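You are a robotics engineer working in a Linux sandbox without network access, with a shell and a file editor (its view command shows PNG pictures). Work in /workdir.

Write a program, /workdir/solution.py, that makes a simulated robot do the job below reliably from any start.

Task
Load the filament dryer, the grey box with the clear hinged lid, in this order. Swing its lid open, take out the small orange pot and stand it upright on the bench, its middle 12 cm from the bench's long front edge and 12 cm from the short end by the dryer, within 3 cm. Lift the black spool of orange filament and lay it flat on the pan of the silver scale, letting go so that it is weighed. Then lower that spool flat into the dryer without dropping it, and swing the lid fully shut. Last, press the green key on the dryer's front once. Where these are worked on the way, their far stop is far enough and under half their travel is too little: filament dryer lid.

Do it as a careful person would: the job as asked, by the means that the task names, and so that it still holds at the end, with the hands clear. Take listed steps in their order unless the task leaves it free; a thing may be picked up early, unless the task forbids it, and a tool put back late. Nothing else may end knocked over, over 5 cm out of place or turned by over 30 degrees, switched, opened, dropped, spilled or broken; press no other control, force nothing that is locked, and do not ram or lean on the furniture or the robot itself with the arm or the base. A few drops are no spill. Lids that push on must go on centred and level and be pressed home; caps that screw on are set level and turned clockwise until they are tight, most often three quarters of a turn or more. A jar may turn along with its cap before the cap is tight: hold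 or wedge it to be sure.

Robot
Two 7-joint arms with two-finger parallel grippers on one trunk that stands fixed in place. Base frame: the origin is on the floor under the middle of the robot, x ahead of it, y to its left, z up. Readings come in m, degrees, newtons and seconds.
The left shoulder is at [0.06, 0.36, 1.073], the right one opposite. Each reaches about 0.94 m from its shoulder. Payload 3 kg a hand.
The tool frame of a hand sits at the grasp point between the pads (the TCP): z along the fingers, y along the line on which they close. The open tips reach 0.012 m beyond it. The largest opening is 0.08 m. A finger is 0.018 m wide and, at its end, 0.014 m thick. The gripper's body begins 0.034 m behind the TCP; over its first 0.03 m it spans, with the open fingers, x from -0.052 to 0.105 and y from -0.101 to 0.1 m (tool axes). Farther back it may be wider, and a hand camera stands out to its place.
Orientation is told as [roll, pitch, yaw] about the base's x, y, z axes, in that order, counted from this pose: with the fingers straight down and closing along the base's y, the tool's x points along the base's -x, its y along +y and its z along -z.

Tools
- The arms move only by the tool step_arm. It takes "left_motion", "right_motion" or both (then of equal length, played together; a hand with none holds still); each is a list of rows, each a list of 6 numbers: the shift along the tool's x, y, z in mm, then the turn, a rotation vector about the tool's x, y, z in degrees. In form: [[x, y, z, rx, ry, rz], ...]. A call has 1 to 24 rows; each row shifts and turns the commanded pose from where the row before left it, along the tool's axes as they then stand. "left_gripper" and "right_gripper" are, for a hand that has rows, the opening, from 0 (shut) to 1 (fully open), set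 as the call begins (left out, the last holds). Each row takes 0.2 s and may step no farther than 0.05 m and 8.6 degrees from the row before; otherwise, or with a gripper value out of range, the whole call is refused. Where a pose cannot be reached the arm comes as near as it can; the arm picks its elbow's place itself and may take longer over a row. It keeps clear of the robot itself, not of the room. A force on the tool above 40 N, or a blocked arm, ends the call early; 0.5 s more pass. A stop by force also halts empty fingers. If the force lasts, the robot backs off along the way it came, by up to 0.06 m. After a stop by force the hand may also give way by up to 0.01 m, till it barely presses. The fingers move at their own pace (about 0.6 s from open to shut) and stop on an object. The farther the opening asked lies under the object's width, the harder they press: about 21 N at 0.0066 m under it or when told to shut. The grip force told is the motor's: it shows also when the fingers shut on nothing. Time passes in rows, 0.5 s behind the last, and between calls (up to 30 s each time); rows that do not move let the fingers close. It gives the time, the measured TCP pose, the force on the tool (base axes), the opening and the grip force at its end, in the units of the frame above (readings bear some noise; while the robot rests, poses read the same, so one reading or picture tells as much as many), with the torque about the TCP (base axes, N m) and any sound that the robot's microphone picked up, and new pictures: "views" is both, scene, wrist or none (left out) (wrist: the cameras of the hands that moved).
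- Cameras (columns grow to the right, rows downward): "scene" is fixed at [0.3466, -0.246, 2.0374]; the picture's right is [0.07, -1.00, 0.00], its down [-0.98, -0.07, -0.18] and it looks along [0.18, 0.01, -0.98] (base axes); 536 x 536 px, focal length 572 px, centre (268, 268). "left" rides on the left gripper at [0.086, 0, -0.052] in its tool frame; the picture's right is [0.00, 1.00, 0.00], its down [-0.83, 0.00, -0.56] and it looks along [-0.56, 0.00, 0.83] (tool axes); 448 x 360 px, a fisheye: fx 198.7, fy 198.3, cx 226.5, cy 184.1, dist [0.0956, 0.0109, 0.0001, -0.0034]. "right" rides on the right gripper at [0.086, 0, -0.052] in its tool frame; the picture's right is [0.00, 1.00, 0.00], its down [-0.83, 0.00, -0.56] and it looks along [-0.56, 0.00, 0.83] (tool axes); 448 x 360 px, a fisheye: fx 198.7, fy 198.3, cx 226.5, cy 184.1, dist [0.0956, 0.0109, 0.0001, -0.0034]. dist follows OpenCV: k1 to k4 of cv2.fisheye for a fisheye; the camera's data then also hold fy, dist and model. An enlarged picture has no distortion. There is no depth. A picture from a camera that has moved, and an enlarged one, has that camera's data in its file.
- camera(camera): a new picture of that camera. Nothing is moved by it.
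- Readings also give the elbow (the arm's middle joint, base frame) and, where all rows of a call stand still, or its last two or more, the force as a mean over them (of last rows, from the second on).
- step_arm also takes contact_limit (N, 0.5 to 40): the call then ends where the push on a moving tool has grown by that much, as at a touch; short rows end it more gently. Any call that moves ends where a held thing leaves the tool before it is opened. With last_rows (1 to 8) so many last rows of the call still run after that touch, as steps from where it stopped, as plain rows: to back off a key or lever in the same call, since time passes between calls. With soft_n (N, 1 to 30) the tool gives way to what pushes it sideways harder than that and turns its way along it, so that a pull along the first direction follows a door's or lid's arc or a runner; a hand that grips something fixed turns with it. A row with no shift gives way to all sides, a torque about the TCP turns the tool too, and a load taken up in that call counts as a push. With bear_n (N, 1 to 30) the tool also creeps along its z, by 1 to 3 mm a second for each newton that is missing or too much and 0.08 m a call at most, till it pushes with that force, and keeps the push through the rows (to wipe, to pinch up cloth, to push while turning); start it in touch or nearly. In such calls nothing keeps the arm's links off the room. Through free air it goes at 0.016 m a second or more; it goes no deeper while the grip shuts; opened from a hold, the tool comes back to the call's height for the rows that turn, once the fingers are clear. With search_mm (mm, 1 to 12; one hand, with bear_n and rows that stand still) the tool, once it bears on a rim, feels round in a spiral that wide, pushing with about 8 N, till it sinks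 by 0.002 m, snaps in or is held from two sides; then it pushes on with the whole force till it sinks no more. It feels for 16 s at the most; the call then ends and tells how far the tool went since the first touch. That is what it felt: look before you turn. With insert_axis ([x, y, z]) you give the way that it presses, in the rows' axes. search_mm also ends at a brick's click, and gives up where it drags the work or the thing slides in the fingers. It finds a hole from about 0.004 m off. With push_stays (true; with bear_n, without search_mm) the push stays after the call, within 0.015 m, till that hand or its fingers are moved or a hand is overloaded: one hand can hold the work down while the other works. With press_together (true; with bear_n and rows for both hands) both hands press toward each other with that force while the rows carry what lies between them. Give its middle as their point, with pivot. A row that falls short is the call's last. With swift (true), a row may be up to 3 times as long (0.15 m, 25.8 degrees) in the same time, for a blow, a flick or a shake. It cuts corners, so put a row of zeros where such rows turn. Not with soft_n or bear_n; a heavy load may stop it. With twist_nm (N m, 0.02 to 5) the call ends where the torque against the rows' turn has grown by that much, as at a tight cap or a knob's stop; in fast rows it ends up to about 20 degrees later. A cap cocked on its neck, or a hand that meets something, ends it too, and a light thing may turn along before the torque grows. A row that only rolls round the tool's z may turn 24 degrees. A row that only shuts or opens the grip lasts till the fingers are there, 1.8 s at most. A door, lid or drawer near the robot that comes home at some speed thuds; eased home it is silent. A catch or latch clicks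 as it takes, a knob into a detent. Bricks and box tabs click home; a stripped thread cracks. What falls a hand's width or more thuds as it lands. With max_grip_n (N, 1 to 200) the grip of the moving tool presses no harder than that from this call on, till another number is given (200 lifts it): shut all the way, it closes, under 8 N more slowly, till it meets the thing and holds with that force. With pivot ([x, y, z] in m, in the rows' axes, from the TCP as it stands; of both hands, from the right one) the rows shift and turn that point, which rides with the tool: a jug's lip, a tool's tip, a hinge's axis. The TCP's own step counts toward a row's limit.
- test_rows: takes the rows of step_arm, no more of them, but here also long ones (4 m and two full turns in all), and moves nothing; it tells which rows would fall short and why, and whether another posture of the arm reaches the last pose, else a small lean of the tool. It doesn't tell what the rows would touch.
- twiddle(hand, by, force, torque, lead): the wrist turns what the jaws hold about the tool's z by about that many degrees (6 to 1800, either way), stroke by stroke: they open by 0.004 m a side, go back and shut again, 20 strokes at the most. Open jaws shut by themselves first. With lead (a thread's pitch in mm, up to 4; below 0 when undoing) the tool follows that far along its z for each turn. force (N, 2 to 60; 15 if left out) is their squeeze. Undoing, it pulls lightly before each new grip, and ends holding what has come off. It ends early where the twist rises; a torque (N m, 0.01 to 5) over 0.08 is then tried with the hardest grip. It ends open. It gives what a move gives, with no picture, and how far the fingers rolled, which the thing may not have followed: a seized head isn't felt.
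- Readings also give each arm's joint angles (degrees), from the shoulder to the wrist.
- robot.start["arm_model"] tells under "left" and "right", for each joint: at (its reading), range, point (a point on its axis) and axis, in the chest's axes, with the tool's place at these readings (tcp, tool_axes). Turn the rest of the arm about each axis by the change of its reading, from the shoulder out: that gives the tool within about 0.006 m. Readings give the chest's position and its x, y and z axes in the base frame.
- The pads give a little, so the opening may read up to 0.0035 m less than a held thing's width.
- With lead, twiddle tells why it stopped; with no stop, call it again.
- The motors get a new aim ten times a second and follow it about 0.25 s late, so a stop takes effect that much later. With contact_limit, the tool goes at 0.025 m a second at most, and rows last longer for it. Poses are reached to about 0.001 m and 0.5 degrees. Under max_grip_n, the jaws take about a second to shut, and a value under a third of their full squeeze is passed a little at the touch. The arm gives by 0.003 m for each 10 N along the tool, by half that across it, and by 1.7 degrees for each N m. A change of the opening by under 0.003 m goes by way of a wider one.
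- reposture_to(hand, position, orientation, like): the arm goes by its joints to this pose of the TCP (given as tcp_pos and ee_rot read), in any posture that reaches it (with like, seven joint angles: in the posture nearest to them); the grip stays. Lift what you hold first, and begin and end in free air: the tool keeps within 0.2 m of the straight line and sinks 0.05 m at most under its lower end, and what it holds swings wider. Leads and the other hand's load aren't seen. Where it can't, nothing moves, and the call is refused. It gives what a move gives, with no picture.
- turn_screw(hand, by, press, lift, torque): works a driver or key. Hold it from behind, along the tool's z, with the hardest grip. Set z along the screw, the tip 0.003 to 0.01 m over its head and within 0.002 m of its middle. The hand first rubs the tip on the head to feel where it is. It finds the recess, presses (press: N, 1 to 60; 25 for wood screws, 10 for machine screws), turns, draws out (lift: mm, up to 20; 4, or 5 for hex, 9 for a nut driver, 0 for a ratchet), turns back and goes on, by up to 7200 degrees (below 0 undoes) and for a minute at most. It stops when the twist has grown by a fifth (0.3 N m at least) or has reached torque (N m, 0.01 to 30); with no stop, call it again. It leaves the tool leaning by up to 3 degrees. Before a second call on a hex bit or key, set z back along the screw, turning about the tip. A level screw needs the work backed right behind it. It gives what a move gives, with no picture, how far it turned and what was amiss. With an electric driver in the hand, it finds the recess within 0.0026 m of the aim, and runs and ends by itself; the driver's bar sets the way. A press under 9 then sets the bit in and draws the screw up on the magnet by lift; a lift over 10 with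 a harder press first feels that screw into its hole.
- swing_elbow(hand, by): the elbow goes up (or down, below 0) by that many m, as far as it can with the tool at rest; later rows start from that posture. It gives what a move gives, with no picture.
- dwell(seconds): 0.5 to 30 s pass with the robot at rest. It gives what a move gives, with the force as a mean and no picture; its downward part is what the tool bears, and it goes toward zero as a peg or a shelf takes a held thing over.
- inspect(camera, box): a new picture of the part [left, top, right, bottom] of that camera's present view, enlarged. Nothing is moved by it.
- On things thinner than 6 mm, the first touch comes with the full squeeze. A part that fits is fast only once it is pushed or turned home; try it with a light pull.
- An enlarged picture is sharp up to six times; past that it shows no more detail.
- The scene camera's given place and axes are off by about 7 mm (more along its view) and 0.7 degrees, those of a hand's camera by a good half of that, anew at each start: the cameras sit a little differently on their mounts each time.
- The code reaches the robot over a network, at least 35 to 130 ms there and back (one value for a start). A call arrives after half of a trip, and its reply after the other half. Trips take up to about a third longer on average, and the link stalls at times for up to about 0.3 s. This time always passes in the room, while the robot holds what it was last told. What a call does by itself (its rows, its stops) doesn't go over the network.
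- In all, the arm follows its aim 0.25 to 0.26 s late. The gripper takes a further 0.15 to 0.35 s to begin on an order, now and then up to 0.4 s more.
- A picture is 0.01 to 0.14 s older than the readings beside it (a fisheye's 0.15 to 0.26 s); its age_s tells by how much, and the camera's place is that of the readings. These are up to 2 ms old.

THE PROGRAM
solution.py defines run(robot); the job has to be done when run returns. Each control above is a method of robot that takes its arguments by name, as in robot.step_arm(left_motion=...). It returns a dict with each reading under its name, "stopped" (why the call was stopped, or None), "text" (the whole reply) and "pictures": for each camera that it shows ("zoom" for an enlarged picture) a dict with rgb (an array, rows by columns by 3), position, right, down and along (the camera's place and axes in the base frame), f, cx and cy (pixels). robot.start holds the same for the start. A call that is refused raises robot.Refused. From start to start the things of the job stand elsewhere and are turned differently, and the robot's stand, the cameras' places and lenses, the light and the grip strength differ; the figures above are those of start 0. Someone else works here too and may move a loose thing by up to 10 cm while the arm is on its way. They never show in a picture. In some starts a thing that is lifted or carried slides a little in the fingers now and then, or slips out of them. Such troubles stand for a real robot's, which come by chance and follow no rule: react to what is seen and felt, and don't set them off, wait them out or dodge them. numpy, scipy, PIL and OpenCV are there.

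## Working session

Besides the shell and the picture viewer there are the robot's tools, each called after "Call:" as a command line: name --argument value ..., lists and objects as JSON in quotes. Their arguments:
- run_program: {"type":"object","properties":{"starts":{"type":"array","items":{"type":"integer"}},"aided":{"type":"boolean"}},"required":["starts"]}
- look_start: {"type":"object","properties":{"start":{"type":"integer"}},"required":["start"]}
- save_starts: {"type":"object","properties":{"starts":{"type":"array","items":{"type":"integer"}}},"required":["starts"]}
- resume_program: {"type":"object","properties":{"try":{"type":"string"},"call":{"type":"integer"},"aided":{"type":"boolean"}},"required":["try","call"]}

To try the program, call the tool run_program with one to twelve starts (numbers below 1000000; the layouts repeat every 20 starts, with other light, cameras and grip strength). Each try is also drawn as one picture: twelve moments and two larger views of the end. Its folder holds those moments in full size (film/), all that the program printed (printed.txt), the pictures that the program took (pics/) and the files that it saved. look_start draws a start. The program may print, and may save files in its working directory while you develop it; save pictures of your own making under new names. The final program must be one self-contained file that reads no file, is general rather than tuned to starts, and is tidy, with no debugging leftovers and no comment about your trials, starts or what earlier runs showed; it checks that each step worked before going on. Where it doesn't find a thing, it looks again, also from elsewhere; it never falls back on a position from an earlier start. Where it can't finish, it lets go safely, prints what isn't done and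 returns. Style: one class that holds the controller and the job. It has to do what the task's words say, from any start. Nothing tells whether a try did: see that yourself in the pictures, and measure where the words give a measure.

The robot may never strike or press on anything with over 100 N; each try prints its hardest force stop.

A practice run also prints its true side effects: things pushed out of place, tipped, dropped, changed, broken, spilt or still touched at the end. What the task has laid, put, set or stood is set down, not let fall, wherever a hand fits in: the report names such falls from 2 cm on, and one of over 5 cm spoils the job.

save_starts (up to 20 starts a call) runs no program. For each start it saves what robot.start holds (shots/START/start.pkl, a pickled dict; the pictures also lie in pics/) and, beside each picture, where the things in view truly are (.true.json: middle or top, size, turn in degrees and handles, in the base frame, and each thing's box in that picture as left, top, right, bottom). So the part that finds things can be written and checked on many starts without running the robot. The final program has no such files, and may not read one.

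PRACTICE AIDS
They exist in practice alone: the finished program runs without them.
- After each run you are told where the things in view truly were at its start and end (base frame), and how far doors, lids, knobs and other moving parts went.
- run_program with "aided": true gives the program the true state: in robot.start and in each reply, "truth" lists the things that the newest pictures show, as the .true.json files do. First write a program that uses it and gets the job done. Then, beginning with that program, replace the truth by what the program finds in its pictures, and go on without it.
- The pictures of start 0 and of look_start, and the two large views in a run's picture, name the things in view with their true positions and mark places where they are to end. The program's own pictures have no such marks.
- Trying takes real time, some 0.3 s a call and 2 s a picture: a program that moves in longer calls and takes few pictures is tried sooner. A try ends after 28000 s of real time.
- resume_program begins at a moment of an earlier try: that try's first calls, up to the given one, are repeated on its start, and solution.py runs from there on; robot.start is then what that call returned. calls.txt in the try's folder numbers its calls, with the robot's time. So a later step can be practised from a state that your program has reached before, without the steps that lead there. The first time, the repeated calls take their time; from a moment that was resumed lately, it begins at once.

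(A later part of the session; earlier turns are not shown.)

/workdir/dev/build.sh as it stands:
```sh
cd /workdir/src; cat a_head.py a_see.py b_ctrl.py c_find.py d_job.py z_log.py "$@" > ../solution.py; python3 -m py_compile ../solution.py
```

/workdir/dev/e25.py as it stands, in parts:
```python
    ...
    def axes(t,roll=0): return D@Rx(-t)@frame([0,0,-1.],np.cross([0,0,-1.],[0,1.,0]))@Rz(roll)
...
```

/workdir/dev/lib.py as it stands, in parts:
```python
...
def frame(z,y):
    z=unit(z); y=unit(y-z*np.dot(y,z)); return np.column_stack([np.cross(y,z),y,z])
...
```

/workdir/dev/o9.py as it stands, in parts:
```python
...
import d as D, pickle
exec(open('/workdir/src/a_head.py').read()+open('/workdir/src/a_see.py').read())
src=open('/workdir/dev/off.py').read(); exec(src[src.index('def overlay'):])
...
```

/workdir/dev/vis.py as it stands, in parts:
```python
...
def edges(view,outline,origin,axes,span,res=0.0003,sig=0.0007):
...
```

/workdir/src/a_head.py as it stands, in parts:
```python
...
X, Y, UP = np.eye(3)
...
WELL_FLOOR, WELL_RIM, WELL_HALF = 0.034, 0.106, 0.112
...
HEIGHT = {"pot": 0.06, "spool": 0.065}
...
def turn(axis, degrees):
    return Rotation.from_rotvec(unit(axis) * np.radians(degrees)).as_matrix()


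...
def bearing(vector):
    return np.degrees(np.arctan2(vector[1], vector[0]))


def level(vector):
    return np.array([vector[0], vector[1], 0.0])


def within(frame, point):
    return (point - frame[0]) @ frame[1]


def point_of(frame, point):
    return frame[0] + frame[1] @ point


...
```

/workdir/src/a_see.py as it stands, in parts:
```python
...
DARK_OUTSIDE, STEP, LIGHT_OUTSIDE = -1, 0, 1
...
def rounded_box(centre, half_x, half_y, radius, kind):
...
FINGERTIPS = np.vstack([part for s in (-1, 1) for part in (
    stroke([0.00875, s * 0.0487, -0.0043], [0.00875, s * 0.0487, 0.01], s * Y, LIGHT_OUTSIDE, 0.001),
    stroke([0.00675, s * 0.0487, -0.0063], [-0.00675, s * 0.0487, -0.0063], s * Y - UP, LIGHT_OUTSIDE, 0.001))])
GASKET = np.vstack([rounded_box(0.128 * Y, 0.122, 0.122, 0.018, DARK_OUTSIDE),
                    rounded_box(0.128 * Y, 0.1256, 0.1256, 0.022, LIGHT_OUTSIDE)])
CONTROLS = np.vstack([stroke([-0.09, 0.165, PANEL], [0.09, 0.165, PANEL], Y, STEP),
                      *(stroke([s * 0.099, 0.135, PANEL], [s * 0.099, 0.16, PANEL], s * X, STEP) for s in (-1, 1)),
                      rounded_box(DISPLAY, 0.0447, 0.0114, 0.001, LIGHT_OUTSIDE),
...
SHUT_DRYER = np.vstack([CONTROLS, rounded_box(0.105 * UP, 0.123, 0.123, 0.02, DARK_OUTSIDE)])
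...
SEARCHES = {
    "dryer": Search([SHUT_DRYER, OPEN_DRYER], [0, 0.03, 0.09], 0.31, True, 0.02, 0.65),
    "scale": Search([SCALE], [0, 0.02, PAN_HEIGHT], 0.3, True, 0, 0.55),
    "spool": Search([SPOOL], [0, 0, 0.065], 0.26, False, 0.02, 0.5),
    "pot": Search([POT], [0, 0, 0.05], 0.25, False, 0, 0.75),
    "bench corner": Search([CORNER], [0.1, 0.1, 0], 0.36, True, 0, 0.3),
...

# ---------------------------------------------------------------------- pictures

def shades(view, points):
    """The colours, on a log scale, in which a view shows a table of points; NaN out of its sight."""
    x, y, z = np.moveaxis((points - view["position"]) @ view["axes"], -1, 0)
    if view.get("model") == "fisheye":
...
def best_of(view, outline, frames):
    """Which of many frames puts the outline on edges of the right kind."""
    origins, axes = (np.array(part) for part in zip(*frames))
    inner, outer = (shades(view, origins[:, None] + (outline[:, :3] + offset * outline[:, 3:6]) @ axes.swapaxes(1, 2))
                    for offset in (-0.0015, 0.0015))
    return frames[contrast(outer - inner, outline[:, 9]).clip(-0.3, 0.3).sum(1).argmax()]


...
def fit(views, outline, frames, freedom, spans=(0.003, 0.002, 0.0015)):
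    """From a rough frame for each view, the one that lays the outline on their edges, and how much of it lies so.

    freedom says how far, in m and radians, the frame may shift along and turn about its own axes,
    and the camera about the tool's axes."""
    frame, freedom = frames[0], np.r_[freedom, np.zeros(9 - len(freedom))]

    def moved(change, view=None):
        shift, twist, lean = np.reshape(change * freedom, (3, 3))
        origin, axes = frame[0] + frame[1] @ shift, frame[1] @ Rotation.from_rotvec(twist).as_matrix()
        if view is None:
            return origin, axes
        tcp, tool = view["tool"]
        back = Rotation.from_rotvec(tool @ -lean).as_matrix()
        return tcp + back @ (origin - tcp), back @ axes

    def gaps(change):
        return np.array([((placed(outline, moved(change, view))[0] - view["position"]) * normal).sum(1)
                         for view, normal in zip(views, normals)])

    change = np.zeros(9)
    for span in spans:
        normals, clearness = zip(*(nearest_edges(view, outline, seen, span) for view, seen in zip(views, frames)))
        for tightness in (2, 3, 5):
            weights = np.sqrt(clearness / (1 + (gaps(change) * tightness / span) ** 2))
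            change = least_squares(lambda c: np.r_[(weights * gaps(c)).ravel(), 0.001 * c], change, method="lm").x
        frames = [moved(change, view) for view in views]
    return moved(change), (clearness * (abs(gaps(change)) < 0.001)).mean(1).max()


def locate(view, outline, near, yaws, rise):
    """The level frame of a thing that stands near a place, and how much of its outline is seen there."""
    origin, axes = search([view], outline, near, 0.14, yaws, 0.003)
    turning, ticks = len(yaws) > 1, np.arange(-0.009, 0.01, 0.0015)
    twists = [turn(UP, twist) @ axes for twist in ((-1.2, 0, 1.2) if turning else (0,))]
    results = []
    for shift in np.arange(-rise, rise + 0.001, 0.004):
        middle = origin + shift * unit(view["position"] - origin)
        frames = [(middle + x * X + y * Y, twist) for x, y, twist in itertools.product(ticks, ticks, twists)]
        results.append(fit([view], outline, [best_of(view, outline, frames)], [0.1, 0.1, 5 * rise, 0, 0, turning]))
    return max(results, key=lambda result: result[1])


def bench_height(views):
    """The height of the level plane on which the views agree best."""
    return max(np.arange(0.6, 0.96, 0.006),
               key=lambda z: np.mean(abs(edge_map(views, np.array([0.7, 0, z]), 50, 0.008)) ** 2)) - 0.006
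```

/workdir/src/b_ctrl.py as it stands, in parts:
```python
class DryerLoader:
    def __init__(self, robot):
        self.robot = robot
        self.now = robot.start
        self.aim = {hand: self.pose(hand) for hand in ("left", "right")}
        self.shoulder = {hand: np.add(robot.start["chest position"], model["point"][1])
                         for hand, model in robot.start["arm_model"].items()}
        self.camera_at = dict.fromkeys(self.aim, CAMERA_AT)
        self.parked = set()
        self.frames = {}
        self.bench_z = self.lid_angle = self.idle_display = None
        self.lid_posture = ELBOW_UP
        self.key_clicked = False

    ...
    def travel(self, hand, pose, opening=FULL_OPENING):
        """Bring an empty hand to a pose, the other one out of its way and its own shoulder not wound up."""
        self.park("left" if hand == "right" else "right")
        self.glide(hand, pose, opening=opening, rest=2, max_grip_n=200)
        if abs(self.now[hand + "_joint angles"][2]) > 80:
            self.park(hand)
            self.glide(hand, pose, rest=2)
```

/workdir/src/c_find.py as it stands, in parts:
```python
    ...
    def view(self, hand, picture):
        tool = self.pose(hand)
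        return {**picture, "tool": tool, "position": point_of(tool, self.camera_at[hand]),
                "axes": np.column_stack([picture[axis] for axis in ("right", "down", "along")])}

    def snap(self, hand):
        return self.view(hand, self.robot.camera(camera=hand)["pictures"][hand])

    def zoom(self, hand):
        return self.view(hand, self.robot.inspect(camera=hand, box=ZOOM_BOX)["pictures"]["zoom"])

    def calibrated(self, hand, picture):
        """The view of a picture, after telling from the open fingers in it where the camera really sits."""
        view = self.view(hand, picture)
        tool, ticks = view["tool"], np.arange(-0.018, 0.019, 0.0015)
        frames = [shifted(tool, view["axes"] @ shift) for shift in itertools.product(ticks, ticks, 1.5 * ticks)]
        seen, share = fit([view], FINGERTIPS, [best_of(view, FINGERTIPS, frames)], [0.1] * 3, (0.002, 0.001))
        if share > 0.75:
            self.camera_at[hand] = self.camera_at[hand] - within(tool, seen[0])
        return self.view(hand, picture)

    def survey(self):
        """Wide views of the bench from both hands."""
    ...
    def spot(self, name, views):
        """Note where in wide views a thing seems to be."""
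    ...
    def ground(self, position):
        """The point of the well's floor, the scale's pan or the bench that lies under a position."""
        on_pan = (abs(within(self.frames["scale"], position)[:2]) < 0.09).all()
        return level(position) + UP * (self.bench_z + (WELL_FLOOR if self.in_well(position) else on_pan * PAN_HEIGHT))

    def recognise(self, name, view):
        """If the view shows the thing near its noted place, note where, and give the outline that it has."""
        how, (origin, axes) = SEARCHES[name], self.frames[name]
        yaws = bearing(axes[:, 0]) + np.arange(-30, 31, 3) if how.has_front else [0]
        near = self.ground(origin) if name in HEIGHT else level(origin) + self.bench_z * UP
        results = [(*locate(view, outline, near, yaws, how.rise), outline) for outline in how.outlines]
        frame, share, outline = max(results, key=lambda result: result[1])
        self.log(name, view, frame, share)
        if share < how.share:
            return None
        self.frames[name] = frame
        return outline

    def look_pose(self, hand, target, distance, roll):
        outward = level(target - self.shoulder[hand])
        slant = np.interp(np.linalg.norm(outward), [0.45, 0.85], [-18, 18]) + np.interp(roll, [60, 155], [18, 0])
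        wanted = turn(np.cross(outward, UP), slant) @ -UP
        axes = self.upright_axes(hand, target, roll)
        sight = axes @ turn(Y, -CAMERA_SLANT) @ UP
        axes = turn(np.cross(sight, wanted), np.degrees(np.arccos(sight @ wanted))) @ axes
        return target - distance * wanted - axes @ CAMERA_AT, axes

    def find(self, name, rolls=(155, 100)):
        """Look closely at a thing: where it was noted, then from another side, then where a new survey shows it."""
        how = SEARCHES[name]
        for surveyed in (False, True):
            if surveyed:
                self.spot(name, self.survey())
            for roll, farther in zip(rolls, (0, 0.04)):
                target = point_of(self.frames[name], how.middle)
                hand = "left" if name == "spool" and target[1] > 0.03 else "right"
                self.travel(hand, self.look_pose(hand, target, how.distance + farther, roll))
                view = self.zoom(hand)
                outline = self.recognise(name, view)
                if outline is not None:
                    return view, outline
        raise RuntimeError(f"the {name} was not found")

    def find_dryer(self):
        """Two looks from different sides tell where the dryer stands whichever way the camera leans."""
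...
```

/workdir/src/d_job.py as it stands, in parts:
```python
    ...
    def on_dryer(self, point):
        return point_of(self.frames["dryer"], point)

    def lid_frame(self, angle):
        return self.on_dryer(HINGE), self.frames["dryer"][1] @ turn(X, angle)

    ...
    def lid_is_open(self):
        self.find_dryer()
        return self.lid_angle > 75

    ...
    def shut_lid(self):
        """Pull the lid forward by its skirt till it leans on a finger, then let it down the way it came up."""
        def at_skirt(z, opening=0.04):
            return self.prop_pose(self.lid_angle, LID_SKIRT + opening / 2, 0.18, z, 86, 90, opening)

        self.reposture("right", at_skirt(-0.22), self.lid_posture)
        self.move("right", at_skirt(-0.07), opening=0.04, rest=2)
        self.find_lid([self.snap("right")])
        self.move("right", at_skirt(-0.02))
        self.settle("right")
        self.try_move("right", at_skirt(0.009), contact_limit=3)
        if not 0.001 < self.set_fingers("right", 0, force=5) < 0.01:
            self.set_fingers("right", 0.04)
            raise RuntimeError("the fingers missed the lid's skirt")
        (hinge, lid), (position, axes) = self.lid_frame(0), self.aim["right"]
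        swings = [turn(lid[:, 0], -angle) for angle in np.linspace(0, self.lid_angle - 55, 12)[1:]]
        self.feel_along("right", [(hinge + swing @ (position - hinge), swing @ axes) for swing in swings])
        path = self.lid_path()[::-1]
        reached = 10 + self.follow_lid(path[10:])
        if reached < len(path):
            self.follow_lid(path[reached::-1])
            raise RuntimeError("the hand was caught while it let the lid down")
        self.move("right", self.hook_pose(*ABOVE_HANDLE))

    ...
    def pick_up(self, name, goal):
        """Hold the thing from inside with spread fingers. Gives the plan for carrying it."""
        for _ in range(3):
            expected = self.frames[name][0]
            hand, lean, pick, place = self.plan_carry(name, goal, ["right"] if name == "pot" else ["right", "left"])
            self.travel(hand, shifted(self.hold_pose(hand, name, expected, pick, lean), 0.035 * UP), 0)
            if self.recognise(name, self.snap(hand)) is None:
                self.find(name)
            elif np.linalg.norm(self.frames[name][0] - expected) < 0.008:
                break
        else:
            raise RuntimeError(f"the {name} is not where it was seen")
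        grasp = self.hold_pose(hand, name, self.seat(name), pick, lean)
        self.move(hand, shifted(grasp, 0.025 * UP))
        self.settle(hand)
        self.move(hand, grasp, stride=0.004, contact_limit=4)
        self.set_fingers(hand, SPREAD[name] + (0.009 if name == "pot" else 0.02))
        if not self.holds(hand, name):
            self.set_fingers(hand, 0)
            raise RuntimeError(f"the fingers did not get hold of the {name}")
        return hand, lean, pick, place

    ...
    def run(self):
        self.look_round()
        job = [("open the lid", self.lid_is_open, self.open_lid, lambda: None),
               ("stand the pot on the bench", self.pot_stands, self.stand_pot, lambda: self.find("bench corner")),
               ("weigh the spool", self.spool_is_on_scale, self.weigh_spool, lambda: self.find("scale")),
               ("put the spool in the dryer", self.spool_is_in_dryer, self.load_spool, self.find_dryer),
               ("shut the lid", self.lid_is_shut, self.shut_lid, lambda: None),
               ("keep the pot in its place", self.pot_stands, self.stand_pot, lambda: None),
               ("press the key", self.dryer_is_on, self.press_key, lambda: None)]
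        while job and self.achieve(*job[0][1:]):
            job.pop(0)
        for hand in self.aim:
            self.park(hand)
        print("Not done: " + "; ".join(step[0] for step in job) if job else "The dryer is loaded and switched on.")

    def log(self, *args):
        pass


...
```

View /workdir/dev/s.png

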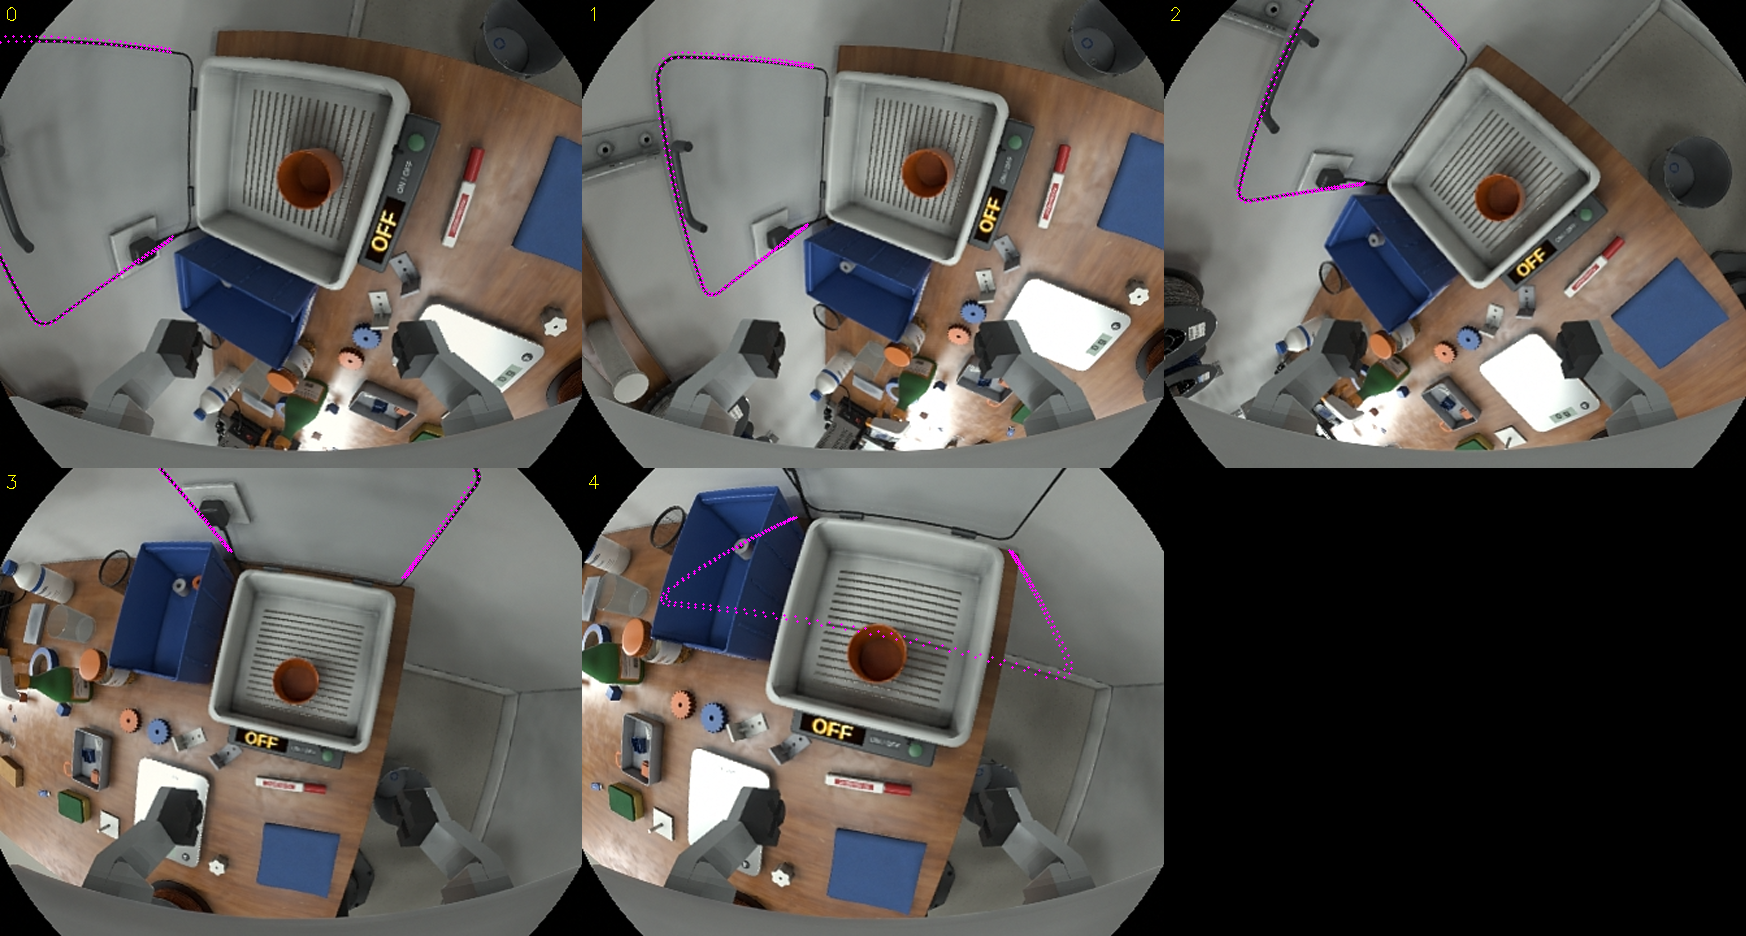

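```bash
cd /workdir; python3 - <<'EOF'
s=open('src/a_see.py').read()
s=s.replace('''                    rounded_box(0.128 * Y, 0.1256, 0.1256, 0.022, LIGHT_OUTSIDE)])
''','''                    rounded_box(0.128 * Y, 0.1256, 0.1256, 0.022, LIGHT_OUTSIDE)])
GASKET = GASKET[GASKET[:, 1] > 0.04]
''')
s=s.replace('''[0, 0.03, 0.09], 0.31, True, 0.02, 0.65),''','''[0, 0.03, 0.09], 0.31, True, 0, 0.65),''')
s=s.replace('''    """From a rough frame for each view, the one that lays the outline on their edges, and how much of it lies so.

    freedom says how far, in m and radians, the frame may shift along and turn about its own axes,
    and the camera about the tool's axes."""''','''    """From a rough frame for each view, find the one that lays the outline on their edges.

    freedom says how far, in m and radians, the frame may shift along and turn about its own axes, and the
    camera about the tool's. Gives the frame, the share of the outline that is seen, and the camera's turn."""''')
s=s.replace('''    return moved(change), (clearness * (abs(gaps(change)) < 0.001)).mean(1).max()''','''    return Fit(moved(change), (clearness * (abs(gaps(change)) < 0.001)).mean(1).max(), (change * freedom)[6:])''')
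s=s.replace('''# ---------------------------------------------------------------------- pictures
''','''# ---------------------------------------------------------------------- pictures

Fit = namedtuple("Fit", "frame share camera_turn")

''')
s=s.replace("return max(results, key=lambda result: result[1])","return max(results, key=lambda result: result.share)")
open('src/a_see.py','w').write(s)

s=open('src/b_ctrl.py').read()
s=s.replace('''        self.parked = set()
''','''        self.camera_turn = dict.fromkeys(self.aim, np.zeros(3))
        self.parked = set()
''')
open('src/b_ctrl.py','w').write(s)

s=open('src/c_find.py').read()
s=s.replace('''        return {**picture, "tool": tool, "position": point_of(tool, self.camera_at[hand]),
                "axes": np.column_stack([picture[axis] for axis in ("right", "down", "along")])}
''','''        mend = Rotation.from_rotvec(tool[1] @ self.camera_turn[hand]).as_matrix()
        return {**picture, "tool": tool, "position": tool[0] + mend @ tool[1] @ self.camera_at[hand],
                "axes": mend @ np.column_stack([picture[axis] for axis in ("right", "down", "along")])}
''')
s=s.replace('''        seen, share = fit([view], FINGERTIPS, [best_of(view, FINGERTIPS, frames)], [0.1] * 3, (0.002, 0.001))
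        if share > 0.75:
            self.camera_at[hand] = self.camera_at[hand] - within(tool, seen[0])
''','''        seen = fit([view], FINGERTIPS, [best_of(view, FINGERTIPS, frames)], [0.1] * 3, (0.002, 0.001))
        if seen.share > 0.75:
            self.camera_at[hand] = self.camera_at[hand] - within(tool, seen.frame[0])
''')
i=s.index("    def recognise("); j=s.index("    def look_pose(")
s=s[:i]+'''    def recognise(self, name, view, rise=0):
        """Whether the view shows the thing near its noted place. If so, its place is noted anew."""
        how, (origin, axes) = SEARCHES[name], self.frames[name]
        yaws = bearing(axes[:, 0]) + np.arange(-30, 31, 3) if how.has_front else [0]
        near = self.ground(origin) if name in HEIGHT else level(origin) + self.bench_z * UP
        fits = [locate(view, outline, near, yaws, how.rise + rise) for outline in how.outlines]
        for seen in fits: self.log(name, view, seen.frame, seen.share)
        seen = max(fits, key=lambda result: result.share)
        if seen.share >= how.share:
            self.frames[name] = seen.frame
        return seen.share >= how.share

'''+s[j:]
i=s.index("    def find(self")
s=s[:i]+'''    def find(self, name, rolls=(155, 110), rise=0):
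        """Look closely at a thing: where it was noted, then from another side, then where a new survey shows it."""
        how = SEARCHES[name]
        for surveyed in (False, True):
            if surveyed:
                self.spot(name, self.survey())
            for roll, farther in zip(rolls, (0, 0.04)):
                target = point_of(self.frames[name], how.middle)
                hand = "left" if name == "spool" and target[1] > 0.03 else "right"
                self.travel(hand, self.look_pose(hand, target, how.distance + farther, roll))
                view = self.zoom(hand)
                if self.recognise(name, view, rise):
                    return view
        raise RuntimeError(f"the {name} was not found")

    def measure_dryer(self):
        """Two looks at the shut dryer from different sides tell the bench's height and how the camera is turned."""
        views, frames = [], []
        for rolls, rise in (((155, 135), 0.02), ((70, 85), 0)):
            views.append(self.find("dryer", rolls, rise))
            frames.append(self.frames["dryer"])
            self.bench_z = frames[0][0][2]
        both = fit(views, SHUT_DRYER, frames, [0.1, 0.1, 0.1, 0, 0, 1] + [0.0015] * 3)
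        self.log("dryer*", views[-1], both.frame, both.share)
        self.log("turn", None, np.degrees(both.camera_turn).round(2).tolist(), 0)
        if np.linalg.norm(frames[0][0] - frames[1][0]) > 0.012 or both.share < 0.7:
            raise RuntimeError("the two looks at the dryer disagree")
        self.frames["dryer"], self.bench_z = both.frame, both.frame[0][2]
        self.camera_turn["right"] = both.camera_turn

    def seen_lid_angle(self, view, angles):
        """The angle, near one of these, at which the view shows the lid's gasket, and the share of it that is seen."""
        seen = fit([view], GASKET, [best_of(view, GASKET, [self.lid_frame(angle) for angle in angles])], [0, 0, 0, 1])
        angle = np.degrees(np.arctan2(*seen.frame[1][2, 1:]))
        self.log("lid", view, angle, seen.share)
        return angle, seen.share

    def find_lid(self):
        """Find the dryer and how far its lid is open."""
        self.find("dryer")
        for roll in (90, 60):
            self.travel("right", self.look_pose("right", self.on_dryer([0, -0.01, 0.17]), 0.34, roll))
            view = self.snap("right")
            for angles in (np.arange(30, 115, 0.5), np.arange(0, 30, 0.5)):
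                self.lid_angle, share = self.seen_lid_angle(view, angles)
                if share > 0.4:
                    return self.lid_angle
        raise RuntimeError("the lid was not found")

    def look_round(self):
        views = [self.calibrated(hand, self.robot.start["pictures"][hand]) for hand in self.aim]
        self.bench_z = bench_height(views)
        views += self.survey()
        self.bench_z = bench_height(views)
        for name in ("dryer", "scale", "spool", "bench corner"):
            self.spot(name, views)
        self.measure_dryer()
        self.frames["pot"] = self.on_dryer(WELL_FLOOR * UP), np.eye(3)
'''
open('src/c_find.py','w').write(s)

s=open('src/d_job.py').read()
s=s.replace('''        self.find_dryer()
        return self.lid_angle > 75''','''        return self.find_lid() > 75''').replace('''        self.find_dryer()
        return self.lid_angle < 4''','''        return self.find_lid() < 4''')
s=s.replace('''        self.find_lid([self.snap("right")])
''','''        angle, share = self.seen_lid_angle(self.snap("right"), self.lid_angle + np.arange(-10, 10, 0.5))
        if share > 0.3:
            self.lid_angle = angle
''')
s=s.replace("if self.recognise(name, self.snap(hand)) is None:","if not self.recognise(name, self.snap(hand)):")
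s=s.replace("self.load_spool, self.find_dryer)",'self.load_spool, lambda: self.find("dryer"))')
open('src/d_job.py','w').write(s)
EOF
bash dev/build.sh; cat > dev/lg.sh <<'EOF'
#!/bin/bash
sed 's/ T=\[[^]]*\]//; s/ step_arm / /; s/>travel>/>/; s/stands_at>//' /workdir/runs/$1/log.txt | cut -c1-${2:-230}
EOF
chmod +x dev/lg.sh
```

```text
(no output)
```

Call:
run_program --starts '[0]' --aided true

```text
start 0: the program ran to its end; ended at 360 s after 150 calls; force stops 0; side effects: none; picture: runs/034_start0/film.png
truly, at the start (base frame, m): filament dryer lid middle [0.866, -0.47, 0.879], turned to -0.0 degrees (shut 0.0, open 100.0); printed desiccant pot middle [0.842, -0.445, 0.824], turned -135.0 degrees; bench front strip top [0.969, 0.516, 0.76], turned -135.0 degrees; part-used orange filament spool middle [0.543, 0.109, 0.792], turned 171.0 degrees; kitchen scale pan top [0.783, -0.076, 0.778], turned -135.0 degrees; filament dryer well top [0.87, -0.474, 0.794], turned -135.0 degrees; filament dryer key middle [0.716, -0.422, 0.823], slid to -0.0 (shut 0.0, open 0.003)
truly, at the end (base frame, m): filament dryer lid middle [0.866, -0.47, 0.879], turned to -0.0 degrees (shut 0.0, open 100.0); printed desiccant pot middle [0.372, -0.067, 0.79], turned -97.0 degrees; bench front strip top [0.969, 0.516, 0.76], turned -135.0 degrees; part-used orange filament spool middle [0.872, -0.474, 0.826], turned 158.0 degrees; kitchen scale pan top [0.784, -0.076, 0.778], turned -135.0 degrees; filament dryer well top [0.87, -0.474, 0.794], turned -135.0 degrees; filament dryer key middle [0.716, -0.422, 0.823], slid to -0.0 (shut 0.0, open 0.003); cleaning cloth middle [0.552, -0.247, 0.763], its own corners [[0.545, -0.14, 0.761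], [0.54, -0.144, 0.763], [0.543, -0.146, 0.764], [0.548, -0.147, 0.766]], 27% lying open; marker pen cap middle [0.667, -0.365, 0.769], turned 51.0 degrees
truly, parts that move: filament dryer lid turns from 0 (shut) to 100 (open) degrees: -0 at the start, -0 to 84.6 on the way, -0 at the end; filament dryer key slides from 0 (shut) to 3 (open) mm: -0 at the start, -0 to 3 on the way, -0 at the end; kitchen scale tare button slides from 0 (shut) to 2 (open) mm: -0 at the start, -0 to -0 on the way, -0 at the end
The dryer is loaded and switched on.
```

```bash
cd /workdir; dev/lg.sh 034_start0 190 | grep -v "follow_lid>set_f\|>settle" | sed 's/ t=[0-9.]*//; s/tilt None//'
```

```text
1 look_round>survey>park>glide r p=[0.48, -0.4001, 1.1527] F=[-0.5, -1.2, 0.0] w=0.0799/0.1 q=[26, -28, -26, 132, -12, 74, -109] 
2 look_round>survey>glide l p=[0.56, 0.2194, 1.1533] F=[-0.2, -0.5, 0.4] w=0.0799/0.1 q=[34, -14, -17, 124, -5, 59, -66] 
3 look_round>survey>snap camera
4 look_round>survey>park>glide l p=[0.4806, 0.4002, 1.1523] F=[0.3, -0.1, -0.2] w=0.0799/0.2 q=[30, -29, -30, 131, -14, 75, -107] 
5 look_round>survey>park>reposture reposture_to r p=[0.48, -0.4004, 1.1527] F=[-0.8, -0.2, 0.7] w=0.0799/0.1 q=[25, -28, -26, 132, -12, 74, -109] 
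6 look_round>survey>glide r p=[0.4597, -0.2203, 1.2235] F=[0.4, 0.1, -0.6] w=0.0799/0.0 q=[17, -24, 2, 121, 1, 83, -11] 
7 look_round>survey>snap camera
8 look_round>survey>glide r p=[0.6597, -0.2404, 1.1532] F=[0.2, -1.0, 0.2] w=0.0799/0.0 q=[30, -5, -18, 123, -3, 32, -148] 
9 look_round>survey>snap camera
10 look_round>measure_dryer>find>glide r p=[0.74, -0.4118, 1.0718] F=[-0.4, 0.2, 0.6] w=0.0799/0.0 q=[24, 13, -29, 114, -10, 25, -141] 
11 look_round>measure_dryer>find>zoom inspect
    # dryer [0.8672, -0.4735, 0.7587] yaw 44.86 err [-2.8, 0.5, -1.3]  share 0.95
    # dryer [0.8669, -0.4722, 0.7562] yaw 44.90 err [-3.1, 1.8, -3.8]  share 0.84
12 look_round>measure_dryer>find>glide r p=[0.765, -0.3853, 1.0644] F=[0.4, -1.1, 0.8] w=0.0799/0.0 q=[40, 26, -45, 99, -4, 44, -50] 
13 look_round>measure_dryer>find>zoom inspect
    # dryer [0.8705, -0.4716, 0.7587] yaw 44.96 err [0.5, 2.4, -1.3]  share 0.93
    # dryer [0.8716, -0.4702, 0.7587] yaw 45.15 err [1.6, 3.8, -1.3]  share 0.73
    # dryer* [0.8695, -0.4738, 0.7598] yaw 44.86 err [-0.5, 0.2, -0.2]  share 0.95
    # turn [0.19, 0.43, 0.05] true None share 0.00
14 lid_is_open>find_lid>find>glide r p=[0.7452, -0.4133, 1.0624] F=[0.2, -0.7, 0.4] w=0.0799/0.0 q=[20, 14, -25, 114, -12, 23, -140] 
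15 lid_is_open>find_lid>find>zoom inspect
    # dryer [0.8695, -0.474, 0.7598] yaw 44.85 err [-0.5, -0.0, -0.2]  share 0.96
    # dryer [0.8697, -0.474, 0.7598] yaw 44.93 err [-0.3, -0.0, -0.2]  share 0.76
16 lid_is_open>find_lid>glide r p=[0.7682, -0.4024, 1.1637] F=[-0.3, -0.3, 0.3] w=0.0799/0.1 q=[36, 19, -40, 94, -15, 50, -65] 
17 lid_is_open>find_lid>snap camera
    # lid 45.45001169166754 true -0.0 share 0.24
    # lid 0.4397545706933945 true -0.0 share 0.38
18 lid_is_open>find_lid>glide r p=[0.7695, -0.4139, 1.1669] F=[0.1, -0.3, -0.1] w=0.0799/0.1 q=[37, 22, -44, 89, -4, 55, -43] 
19 lid_is_open>find_lid>snap camera
    # lid 30.839211625737263 true -0.0 share 0.17
    # lid 0.09267568609820474 true -0.0 share 0.44
20 open_lid>glide r p=[0.7495, -0.3821, 1.0559] F=[-0.7, -0.2, 0.5] w=0.0598/0.1 q=[34, 18, -35, 109, -32, 33, -123] 
21 open_lid>glide r p=[0.7543, -0.36, 0.913] F=[0.0, -0.1, -0.1] w=0.0598/0.0 q=[30, 33, -31, 110, -57, 21, -167] 
23 open_lid r p=[0.7691, -0.3725, 0.8719] F=[-0.3, 0.7, 0.0] w=0.0598/0.0 q=[28, 40, -31, 105, -58, 18, -164] 
26 open_lid>follow_lid>feel_along r p=[0.8207, -0.4257, 0.9875] F=[-1.4, 1.4, -0.7] w=0.06/0.1 q=[23, 36, -32, 97, -57, 22, -173] 
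27 open_lid>follow_lid>feel_along r p=[0.831, -0.4362, 1.0006] F=[-0.5, 0.5, -1.8] w=0.0599/0.1 q=[23, 37, -32, 95, -58, 22, -173] 
29 open_lid>follow_lid>feel_along r p=[0.8236, -0.4285, 1.0058] F=[-0.1, 0.0, -1.6] w=0.013/0.6 q=[43, 47, -54, 97, -90, 26, -130] 
31 open_lid>follow_lid>feel_along r p=[0.8216, -0.4263, 1.0075] F=[-0.6, 0.0, -1.7] w=0.0202/0.7 q=[48, 52, -57, 97, -96, 35, -118] 
33 open_lid>follow_lid>feel_along r p=[0.7648, -0.5479, 1.033] F=[-1.1, 0.2, -0.1] w=0.0504/0.2 q=[35, 35, -52, 107, -120, 31, -22] 
34 open_lid>follow_lid>feel_along r p=[0.856, -0.6393, 1.0469] F=[-0.9, 0.2, 0.5] w=0.0504/0.0 q=[15, 51, -46, 78, -115, 23, -24] 
35 open_lid>back_off r p=[0.8068, -0.5892, 1.0487] F=[-0.1, -0.3, 0.7] w=0.0504/0.0 q=[27, 42, -50, 96, -121, 30, -20] 
36 lid_is_open>find_lid>find>glide r p=[0.7455, -0.4135, 1.0629] F=[-0.5, 0.5, 0.0] w=0.0799/0.1 q=[13, 14, -18, 114, -16, 23, -137] 
37 lid_is_open>find_lid>find>zoom inspect
    # dryer [0.8681, -0.4737, 0.7598] yaw 44.63 err [-1.9, 0.3, -0.2]  share 0.66
    # dryer [0.8694, -0.474, 0.7598] yaw 44.90 err [-0.6, -0.0, -0.2]  share 0.80
38 lid_is_open>find_lid>glide r p=[0.7677, -0.4031, 1.1634] F=[0.3, 0.2, -0.2] w=0.0799/0.0 q=[25, 16, -28, 94, -20, 51, -61] 
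39 lid_is_open>find_lid>snap camera
    # lid 84.48355949063651 true 84.5 share 0.83
40 find>glide r p=[0.3714, -0.0414, 1.0574] F=[0.4, 1.2, 0.3] w=0.0799/0.0 q=[60, -17, -10, 139, -14, 59, -140] 
41 find>glide r p=[0.3541, -0.0266, 1.0525] F=[-0.1, 0.3, -0.5] w=0.0799/0.0 q=[62, -16, -10, 139, -13, 58, -144] 
42 find>zoom inspect
    # bench corner [0.2058, -0.0636, 0.7598] yaw -45.08 share 0.78
43 pot_stands>find>glide r p=[0.7765, -0.4342, 0.9948] F=[0.3, -0.4, -0.6] w=0.0799/0.0 q=[17, 26, -25, 110, -6, 14, -141] 
44 pot_stands>find>zoom inspect
    # pot [0.8406, -0.4444, 0.7938] yaw 0.00 err [-1.4, 0.6, -0.2] tilt 0 share 0.97
    # plan ('right', 6, 0, 130, 130) true None share 0.00
45 stand_pot>carry>pick_up>glide r p=[0.841, -0.4453, 0.8874] F=[0.4, -1.2, -0.4] w=0.0001/16.0 q=[5, 56, -17, 63, 11, 59, -134] 
46 stand_pot>carry>pick_up>snap camera
    # pot [0.8408, -0.4439, 0.7938] yaw 0.00 err [-1.2, 1.1, -0.2] tilt 0 share 0.83
47 stand_pot>carry>pick_up r p=[0.8409, -0.4449, 0.8776] F=[0.8, 1.1, 0.4] w=0.0001/16.8 q=[5, 56, -17, 63, 11, 58, -133] 
49 stand_pot>carry>pick_up r p=[0.841, -0.4438, 0.8501] F=[-0.7, 1.1, 0.1] w=0.0001/16.5 q=[5, 59, -16, 63, 11, 56, -133] 
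50 stand_pot>carry>pick_up>set_fingers r p=[0.841, -0.4436, 0.8505] F=[-0.3, 0.5, -0.4] w=0.0331/0.1 q=[5, 58, -16, 63, 11, 56, -133] 
51 stand_pot>carry r p=[0.8405, -0.4439, 0.9414] F=[-0.2, 0.2, -0.1] w=0.0331/0.0 q=[5, 52, -17, 62, 9, 64, -133] 
52 stand_pot>carry r p=[0.4294, -0.1049, 0.8789] F=[-0.7, -0.4, 0.1] w=0.0331/0.1 q=[39, 3, -4, 150, -12, 24, -120] 
53 stand_pot>carry r p=[0.3748, -0.0641, 0.8733] F=[-0.2, 0.1, -0.3] w=0.0331/0.1 q=[42, 2, 1, 153, -14, 22, -117] 
57 stand_pot>carry r p=[0.3748, -0.0638, 0.8353] F=[0.5, 0.6, -0.7] w=0.0331/0.0 q=[48, 9, -5, 152, -14, 16, -118] 
58 stand_pot>carry>let_go r p=[0.3751, -0.0636, 0.8167] F=[0.1, 0.3, 0.6] w=0.0331/0.1 q=[48, 12, -5, 152, -15, 13, -116] ["stopped in row 9 (right hand): the force on the tool chang
59 stand_pot>carry>let_go>set_fingers r p=[0.3751, -0.0636, 0.8167] F=[0.1, -0.2, -0.1] w=0.0001/15.9 q=[48, 12, -5, 152, -15, 13, -116] 
60 stand_pot>carry>let_go r p=[0.3747, -0.0639, 0.8515] F=[0.3, 0.3, -1.0] w=0.0001/16.5 q=[46, 6, -4, 153, -13, 18, -118] 
61 pot_stands>find>glide r p=[0.3564, -0.0474, 0.9914] F=[0.3, -0.3, -0.6] w=0.0799/0.1 q=[52, -13, -3, 146, -12, 48, -144] 
62 pot_stands>find>zoom inspect
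    # pot [0.3709, -0.068, 0.7598] yaw 0.00 err [-1.1, -1.0, -0.2] tilt 0 share 1.00
63 find>glide r p=[0.664, -0.0776, 0.9924] F=[0.5, -0.3, -0.8] w=0.0799/0.0 q=[39, 17, -14, 119, -20, 18, -133] 
64 find>zoom inspect
    # scale [0.7831, -0.077, 0.7598] yaw 44.75 err [0.1, -1.0, -0.2]  share 0.90
65 spool_is_on_scale>find>park>glide r p=[0.4799, -0.4002, 1.1532] F=[-0.4, 0.2, 0.2] w=0.0799/0.1 q=[17, -26, -20, 132, -9, 74, -112] 
66 spool_is_on_scale>find>glide l p=[0.5067, 0.098, 1.0218] F=[-0.4, -0.5, -0.1] w=0.0799/0.0 q=[21, -5, 12, 135, -12, 43, -144] 
67 spool_is_on_scale>find>zoom inspect
    # spool [0.5422, 0.1104, 0.7607] yaw 0.00 err [-0.8, 1.4, 0.7] tilt 0 share 0.78
    # plan ('right', 0, 0, 130, 130) true None share 0.00
68 weigh_spool>carry>pick_up>park>glide l p=[0.4796, 0.4008, 1.1527] F=[0.3, 0.9, -0.3] w=0.0799/0.1 q=[0, -25, -4, 132, -2, 73, -118] 
69 weigh_spool>carry>pick_up>glide r p=[0.5413, 0.1115, 0.8579] F=[0.6, 0.3, -0.4] w=0.0/16.7 q=[45, 37, -1, 98, 1, 45, -131] 
70 weigh_spool>carry>pick_up>snap camera
    # spool [0.5418, 0.1091, 0.7613] yaw 0.00 err [-1.2, 0.1, 1.3] tilt 0 share 0.77
71 weigh_spool>carry>pick_up r p=[0.5406, 0.1102, 0.8473] F=[-0.1, -0.2, 0.1] w=0.0/17.4 q=[45, 38, -1, 98, 1, 44, -131] 
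73 weigh_spool>carry>pick_up r p=[0.5417, 0.1085, 0.8225] F=[-0.1, 0.2, -0.5] w=0.0/17.3 q=[45, 40, -1, 98, 1, 42, -130] 
74 weigh_spool>carry>pick_up>set_fingers r p=[0.5414, 0.1088, 0.8225] F=[0.1, 2.1, -0.5] w=0.0253/0.0 q=[45, 40, -1, 98, 1, 42, -130] 
75 weigh_spool>carry r p=[0.5417, 0.108, 0.8798] F=[0.4, 0.3, -9.4] w=0.0253/0.0 q=[44, 34, 0, 98, 0, 47, -130] 
76 weigh_spool>carry r p=[0.7871, -0.0794, 0.8801] F=[-0.1, 0.4, -8.4] w=0.0259/0.0 q=[24, 57, -6, 59, 5, 65, -132] 
78 weigh_spool>carry r p=[0.7887, -0.0802, 0.8584] F=[0.2, -0.2, -9.4] w=0.0259/0.0 q=[26, 59, -8, 59, 7, 63, -133] 
79 weigh_spool>carry>let_go r p=[0.7891, -0.0802, 0.8408] F=[0.3, -0.5, -2.1] w=0.0259/0.0 q=[25, 61, -7, 58, 7, 62, -133] ["stopped in row 10 (right hand): the force on the tool cha
80 weigh_spool>carry>let_go>set_fingers r p=[0.7885, -0.0799, 0.8404] F=[-0.2, 0.5, 0.3] w=0.0/16.9 q=[25, 60, -7, 58, 7, 62, -133] 
81 weigh_spool>carry>let_go r p=[0.7883, -0.0799, 0.8758] F=[0.2, 0.4, -0.3] w=0.0/16.4 q=[25, 57, -7, 59, 7, 64, -133] 
82 weigh_spool dwell r p=[0.7883, -0.0799, 0.8756] F=[0.0, -0.1, -0.1] w=0.0/16.6 q=[25, 57, -7, 59, 7, 64, -133] 
83 spool_is_on_scale>find>glide r p=[0.6915, -0.0867, 1.0087] F=[-0.5, 1.0, -0.5] w=0.0799/0.0 q=[38, 18, -15, 115, -18, 19, -134] 
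84 spool_is_on_scale>find>zoom inspect
    # spool [0.79, -0.0807, 0.776] yaw 0.00 err [0.0, 0.3, -2.0] tilt 0 share 0.88
85 find>glide r p=[0.7438, -0.4127, 1.0649] F=[-0.8, 0.4, 0.6] w=0.0799/0.0 q=[21, 14, -26, 114, -12, 23, -139] 
86 find>zoom inspect
    # dryer [0.8686, -0.4739, 0.7598] yaw 44.74 err [-1.4, 0.1, -0.2]  share 0.67
    # dryer [0.8692, -0.4737, 0.7598] yaw 44.92 err [-0.8, 0.3, -0.2]  share 0.82
87 spool_is_in_dryer>find>glide r p=[0.6935, -0.088, 1.0068] F=[-0.2, -0.9, -0.4] w=0.0799/0.1 q=[38, 19, -15, 115, -19, 19, -133] 
88 spool_is_in_dryer>find>zoom inspect
    # spool [0.7901, -0.0806, 0.7762] yaw 0.00 err [0.1, 0.4, -1.8] tilt 0 share 0.88
    # plan ('right', 6, 0, 130, 170) true None share 0.00
89 load_spool>carry>pick_up>glide r p=[0.79, -0.0823, 0.8741] F=[-0.3, -0.1, -0.1] w=0.0001/16.4 q=[27, 54, -9, 65, 3, 57, -130] 
90 load_spool>carry>pick_up>snap camera
    # spool [0.7893, -0.0796, 0.7791] yaw 0.00 err [-0.7, 1.4, 1.1] tilt 0 share 0.76
91 load_spool>carry>pick_up r p=[0.7891, -0.0804, 0.8654] F=[-0.8, -0.3, -0.8] w=0.0001/16.3 q=[28, 55, -9, 65, 3, 56, -130] 
95 load_spool>carry>pick_up r p=[0.7889, -0.0797, 0.8403] F=[0.8, 0.5, -0.4] w=0.0001/16.5 q=[27, 57, -8, 65, 3, 54, -130] 
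96 load_spool>carry>pick_up>set_fingers r p=[0.7885, -0.0794, 0.8404] F=[-1.4, 1.7, -0.2] w=0.0255/0.0 q=[27, 57, -8, 65, 3, 54, -130] 
97 load_spool>carry r p=[0.7892, -0.0799, 0.8785] F=[0.5, 0.7, -9.4] w=0.0255/0.0 q=[27, 54, -8, 65, 2, 57, -130] 
98 load_spool>carry r p=[0.8706, -0.4741, 0.9431] F=[-1.0, 0.3, -9.1] w=0.0255/0.0 q=[-4, 63, -8, 40, 7, 72, -172] 
100 load_spool>carry r p=[0.8707, -0.4738, 0.8764] F=[0.3, 1.2, -8.7] w=0.0256/0.0 q=[-4, 64, -8, 47, 6, 62, -172] 
101 load_spool>carry>let_go r p=[0.8703, -0.4733, 0.8566] F=[1.0, 0.1, -0.4] w=0.0255/0.0 q=[-4, 67, -7, 46, 6, 62, -172] ["stopped in row 11 (right hand): the force on the tool chan
102 load_spool>carry>let_go>set_fingers r p=[0.8699, -0.4738, 0.8563] F=[-0.6, 0.8, 0.2] w=0.0001/15.4 q=[-4, 66, -7, 47, 6, 61, -172] 
103 load_spool>carry>let_go r p=[0.8697, -0.4736, 0.8904] F=[0.0, -0.6, 0.1] w=0.0001/15.5 q=[-4, 63, -7, 47, 6, 64, -172] 
104 spool_is_in_dryer>find>glide r p=[0.7717, -0.4314, 1.0185] F=[-0.3, 1.1, -0.6] w=0.0803/0.1 q=[16, 22, -24, 111, -9, 16, -140] 
105 spool_is_in_dryer>find>zoom inspect
    # spool [0.871, -0.4732, 0.7937] yaw 0.00 err [-1.0, 0.8, -0.3] tilt 0 share 0.88
106 lid_is_shut>find_lid>find>glide r p=[0.7445, -0.412, 1.0623] F=[-0.3, 0.6, 0.5] w=0.0803/0.0 q=[20, 14, -25, 114, -13, 23, -138] 
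107 lid_is_shut>find_lid>find>zoom inspect
    # dryer [0.8681, -0.4736, 0.7598] yaw 44.59 err [-1.9, 0.4, -0.2]  share 0.62
    # dryer [0.8691, -0.4738, 0.7598] yaw 44.90 err [-0.9, 0.2, -0.2]  share 0.82
108 lid_is_shut>find_lid>glide r p=[0.7674, -0.4008, 1.1628] F=[0.1, -0.7, 0.1] w=0.0803/0.1 q=[35, 18, -39, 94, -16, 50, -63] 
109 lid_is_shut>find_lid>snap camera
    # lid 84.45780445340678 true 84.5 share 0.89
110 shut_lid>reposture reposture_to r p=[0.6969, -0.4759, 1.0234] F=[0.5, 0.3, 0.9] w=0.0803/0.1 q=[51, 26, -54, 126, -122, 52, -18] 
111 shut_lid r p=[0.8011, -0.5824, 1.0371] F=[-1.3, 0.2, -0.2] w=0.0403/0.1 q=[29, 42, -49, 98, -123, 36, -16] 
112 shut_lid>snap camera
    # lid 84.0632606715321 true 84.5 share 0.55
113 shut_lid r p=[0.8357, -0.6167, 1.0414] F=[-0.2, 0.3, -0.1] w=0.0403/0.1 q=[21, 48, -47, 87, -121, 32, -18] 
117 shut_lid r p=[0.8569, -0.636, 1.0456] F=[-0.6, -0.2, -0.1] w=0.0403/0.1 q=[16, 52, -46, 79, -119, 29, -20] 
118 shut_lid>set_fingers r p=[0.8576, -0.636, 1.0454] F=[0.8, 2.7, 0.8] w=0.0031/4.3 q=[16, 52, -46, 79, -119, 28, -20] 
119 shut_lid>feel_along r p=[0.7976, -0.5761, 1.0128] F=[2.5, 2.0, 0.1] w=0.0031/5.1 q=[32, 60, -49, 98, -121, 70, -2] 
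121 shut_lid>follow_lid>feel_along r p=[0.7587, -0.509, 1.0451] F=[-0.1, 0.0, -1.0] w=0.0501/0.7 q=[52, 44, -66, 110, -115, 32, -98] 
122 shut_lid>follow_lid>feel_along r p=[0.8215, -0.4256, 1.0086] F=[-0.9, 0.4, -1.0] w=0.0501/0.2 q=[48, 52, -57, 97, -97, 35, -118] 
124 shut_lid>follow_lid>feel_along r p=[0.8238, -0.4274, 1.0095] F=[-0.9, 0.5, -1.3] w=0.0203/0.9 q=[43, 46, -54, 97, -90, 27, -130] 
126 shut_lid>follow_lid>feel_along r p=[0.8298, -0.4341, 1.0014] F=[-0.6, 1.1, -0.6] w=0.0132/0.9 q=[26, 37, -36, 95, -61, 22, -168] 
128 shut_lid>follow_lid>feel_along r p=[0.7796, -0.3828, 0.8727] F=[-1.4, 0.8, -0.4] w=0.059/0.0 q=[26, 42, -30, 103, -55, 18, -167] 
129 shut_lid>follow_lid>feel_along r p=[0.768, -0.373, 0.8719] F=[0.5, -1.5, 0.2] w=0.0595/0.0 q=[29, 40, -32, 105, -58, 17, -164] 
130 shut_lid r p=[0.7553, -0.3593, 0.9126] F=[-0.8, -0.1, 0.1] w=0.0595/0.1 q=[30, 33, -32, 109, -58, 21, -166] 
131 lid_is_shut>find_lid>find>glide r p=[0.7454, -0.4132, 1.0637] F=[1.0, 0.5, -1.0] w=0.0795/0.2 q=[20, 14, -26, 114, -12, 23, -139] 
132 lid_is_shut>find_lid>find>zoom inspect
    # dryer [0.8693, -0.4741, 0.7598] yaw 44.89 err [-0.7, -0.1, -0.2]  share 0.97
    # dryer [0.8695, -0.4742, 0.7598] yaw 44.94 err [-0.5, -0.2, -0.2]  share 0.70
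133 lid_is_shut>find_lid>glide r p=[0.7686, -0.4017, 1.1637] F=[-0.8, 0.2, 0.2] w=0.0795/0.0 q=[36, 19, -41, 94, -15, 50, -64] 
134 lid_is_shut>find_lid>snap camera
    # lid 97.04507534152181 true -0.0 share 0.08
    # lid 0.36602611822626213 true -0.0 share 0.38
135 lid_is_shut>find_lid>glide r p=[0.7698, -0.4129, 1.1679] F=[-0.2, 0.0, -0.1] w=0.0795/0.0 q=[37, 22, -45, 90, -4, 54, -43] 
136 lid_is_shut>find_lid>snap camera
    # lid 31.988225538182018 true -0.0 share 0.15
    # lid 0.26594458579545965 true -0.0 share 0.49
137 pot_stands>find>glide r p=[0.4048, -0.0965, 1.012] F=[0.1, -0.2, -0.6] w=0.0795/0.0 q=[69, -17, -28, 145, -24, 52, -121] 
138 pot_stands>find>glide r p=[0.3524, -0.0511, 0.9904] F=[-0.2, -0.4, -0.1] w=0.0795/0.2 q=[76, -16, -27, 147, -20, 50, -138] 
139 pot_stands>find>zoom inspect
    # pot [0.3707, -0.0679, 0.7598] yaw 0.00 err [-1.3, -0.9, -0.2] tilt 0 share 1.00
140 dryer_is_on>glide r p=[0.5459, -0.2433, 0.9839] F=[-0.7, 0.2, 0.2] w=0.039/0.1 q=[44, -5, -26, 141, -42, 39, -11] 
141 dryer_is_on>glide r p=[0.7329, -0.4032, 0.8901] F=[0.2, 1.0, -0.5] w=0.039/0.0 q=[34, 36, -40, 115, -44, 12, 92] 
142 dryer_is_on>snap camera
    # display 0.9999991655349731 true None share 0.00
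143 press_key r p=[0.733, -0.4038, 0.8465] F=[-0.4, -0.3, -0.1] w=0.039/0.0 q=[34, 42, -41, 114, -44, 8, 96] 
144 press_key r p=[0.7327, -0.4034, 0.8374] F=[-0.4, -1.1, 6.6] w=0.0399/0.0 q=[34, 44, -41, 113, -44, 7, 96] ['heard: click']
145 press_key r p=[0.733, -0.4043, 0.8884] F=[-0.4, 0.2, -1.2] w=0.0396/0.0 q=[33, 36, -39, 115, -43, 11, 91] 
146 dryer_is_on>glide r p=[0.7336, -0.4034, 0.8884] F=[0.3, 0.1, -0.6] w=0.0396/0.1 q=[34, 36, -40, 115, -42, 11, 90] 
147 dryer_is_on>snap camera
    # display 0.36510807275772095 true None share 1.00
148 park>glide r p=[0.5073, -0.4019, 1.1292] F=[0.6, -0.8, 0.1] w=0.0396/0.1 q=[41, -29, -39, 133, -23, 68, -82] 
149 park>glide r p=[0.4804, -0.4026, 1.1503] F=[0.4, -0.7, -0.2] w=0.0396/0.1 q=[44, -34, -41, 131, -22, 77, -101] 
150 park>reposture reposture_to r p=[0.4802, -0.3993, 1.1538] F=[-0.7, 0.5, 0.2] w=0.0396/0.1 q=[-2, -25, -3, 132, -2, 73, -119] 
```

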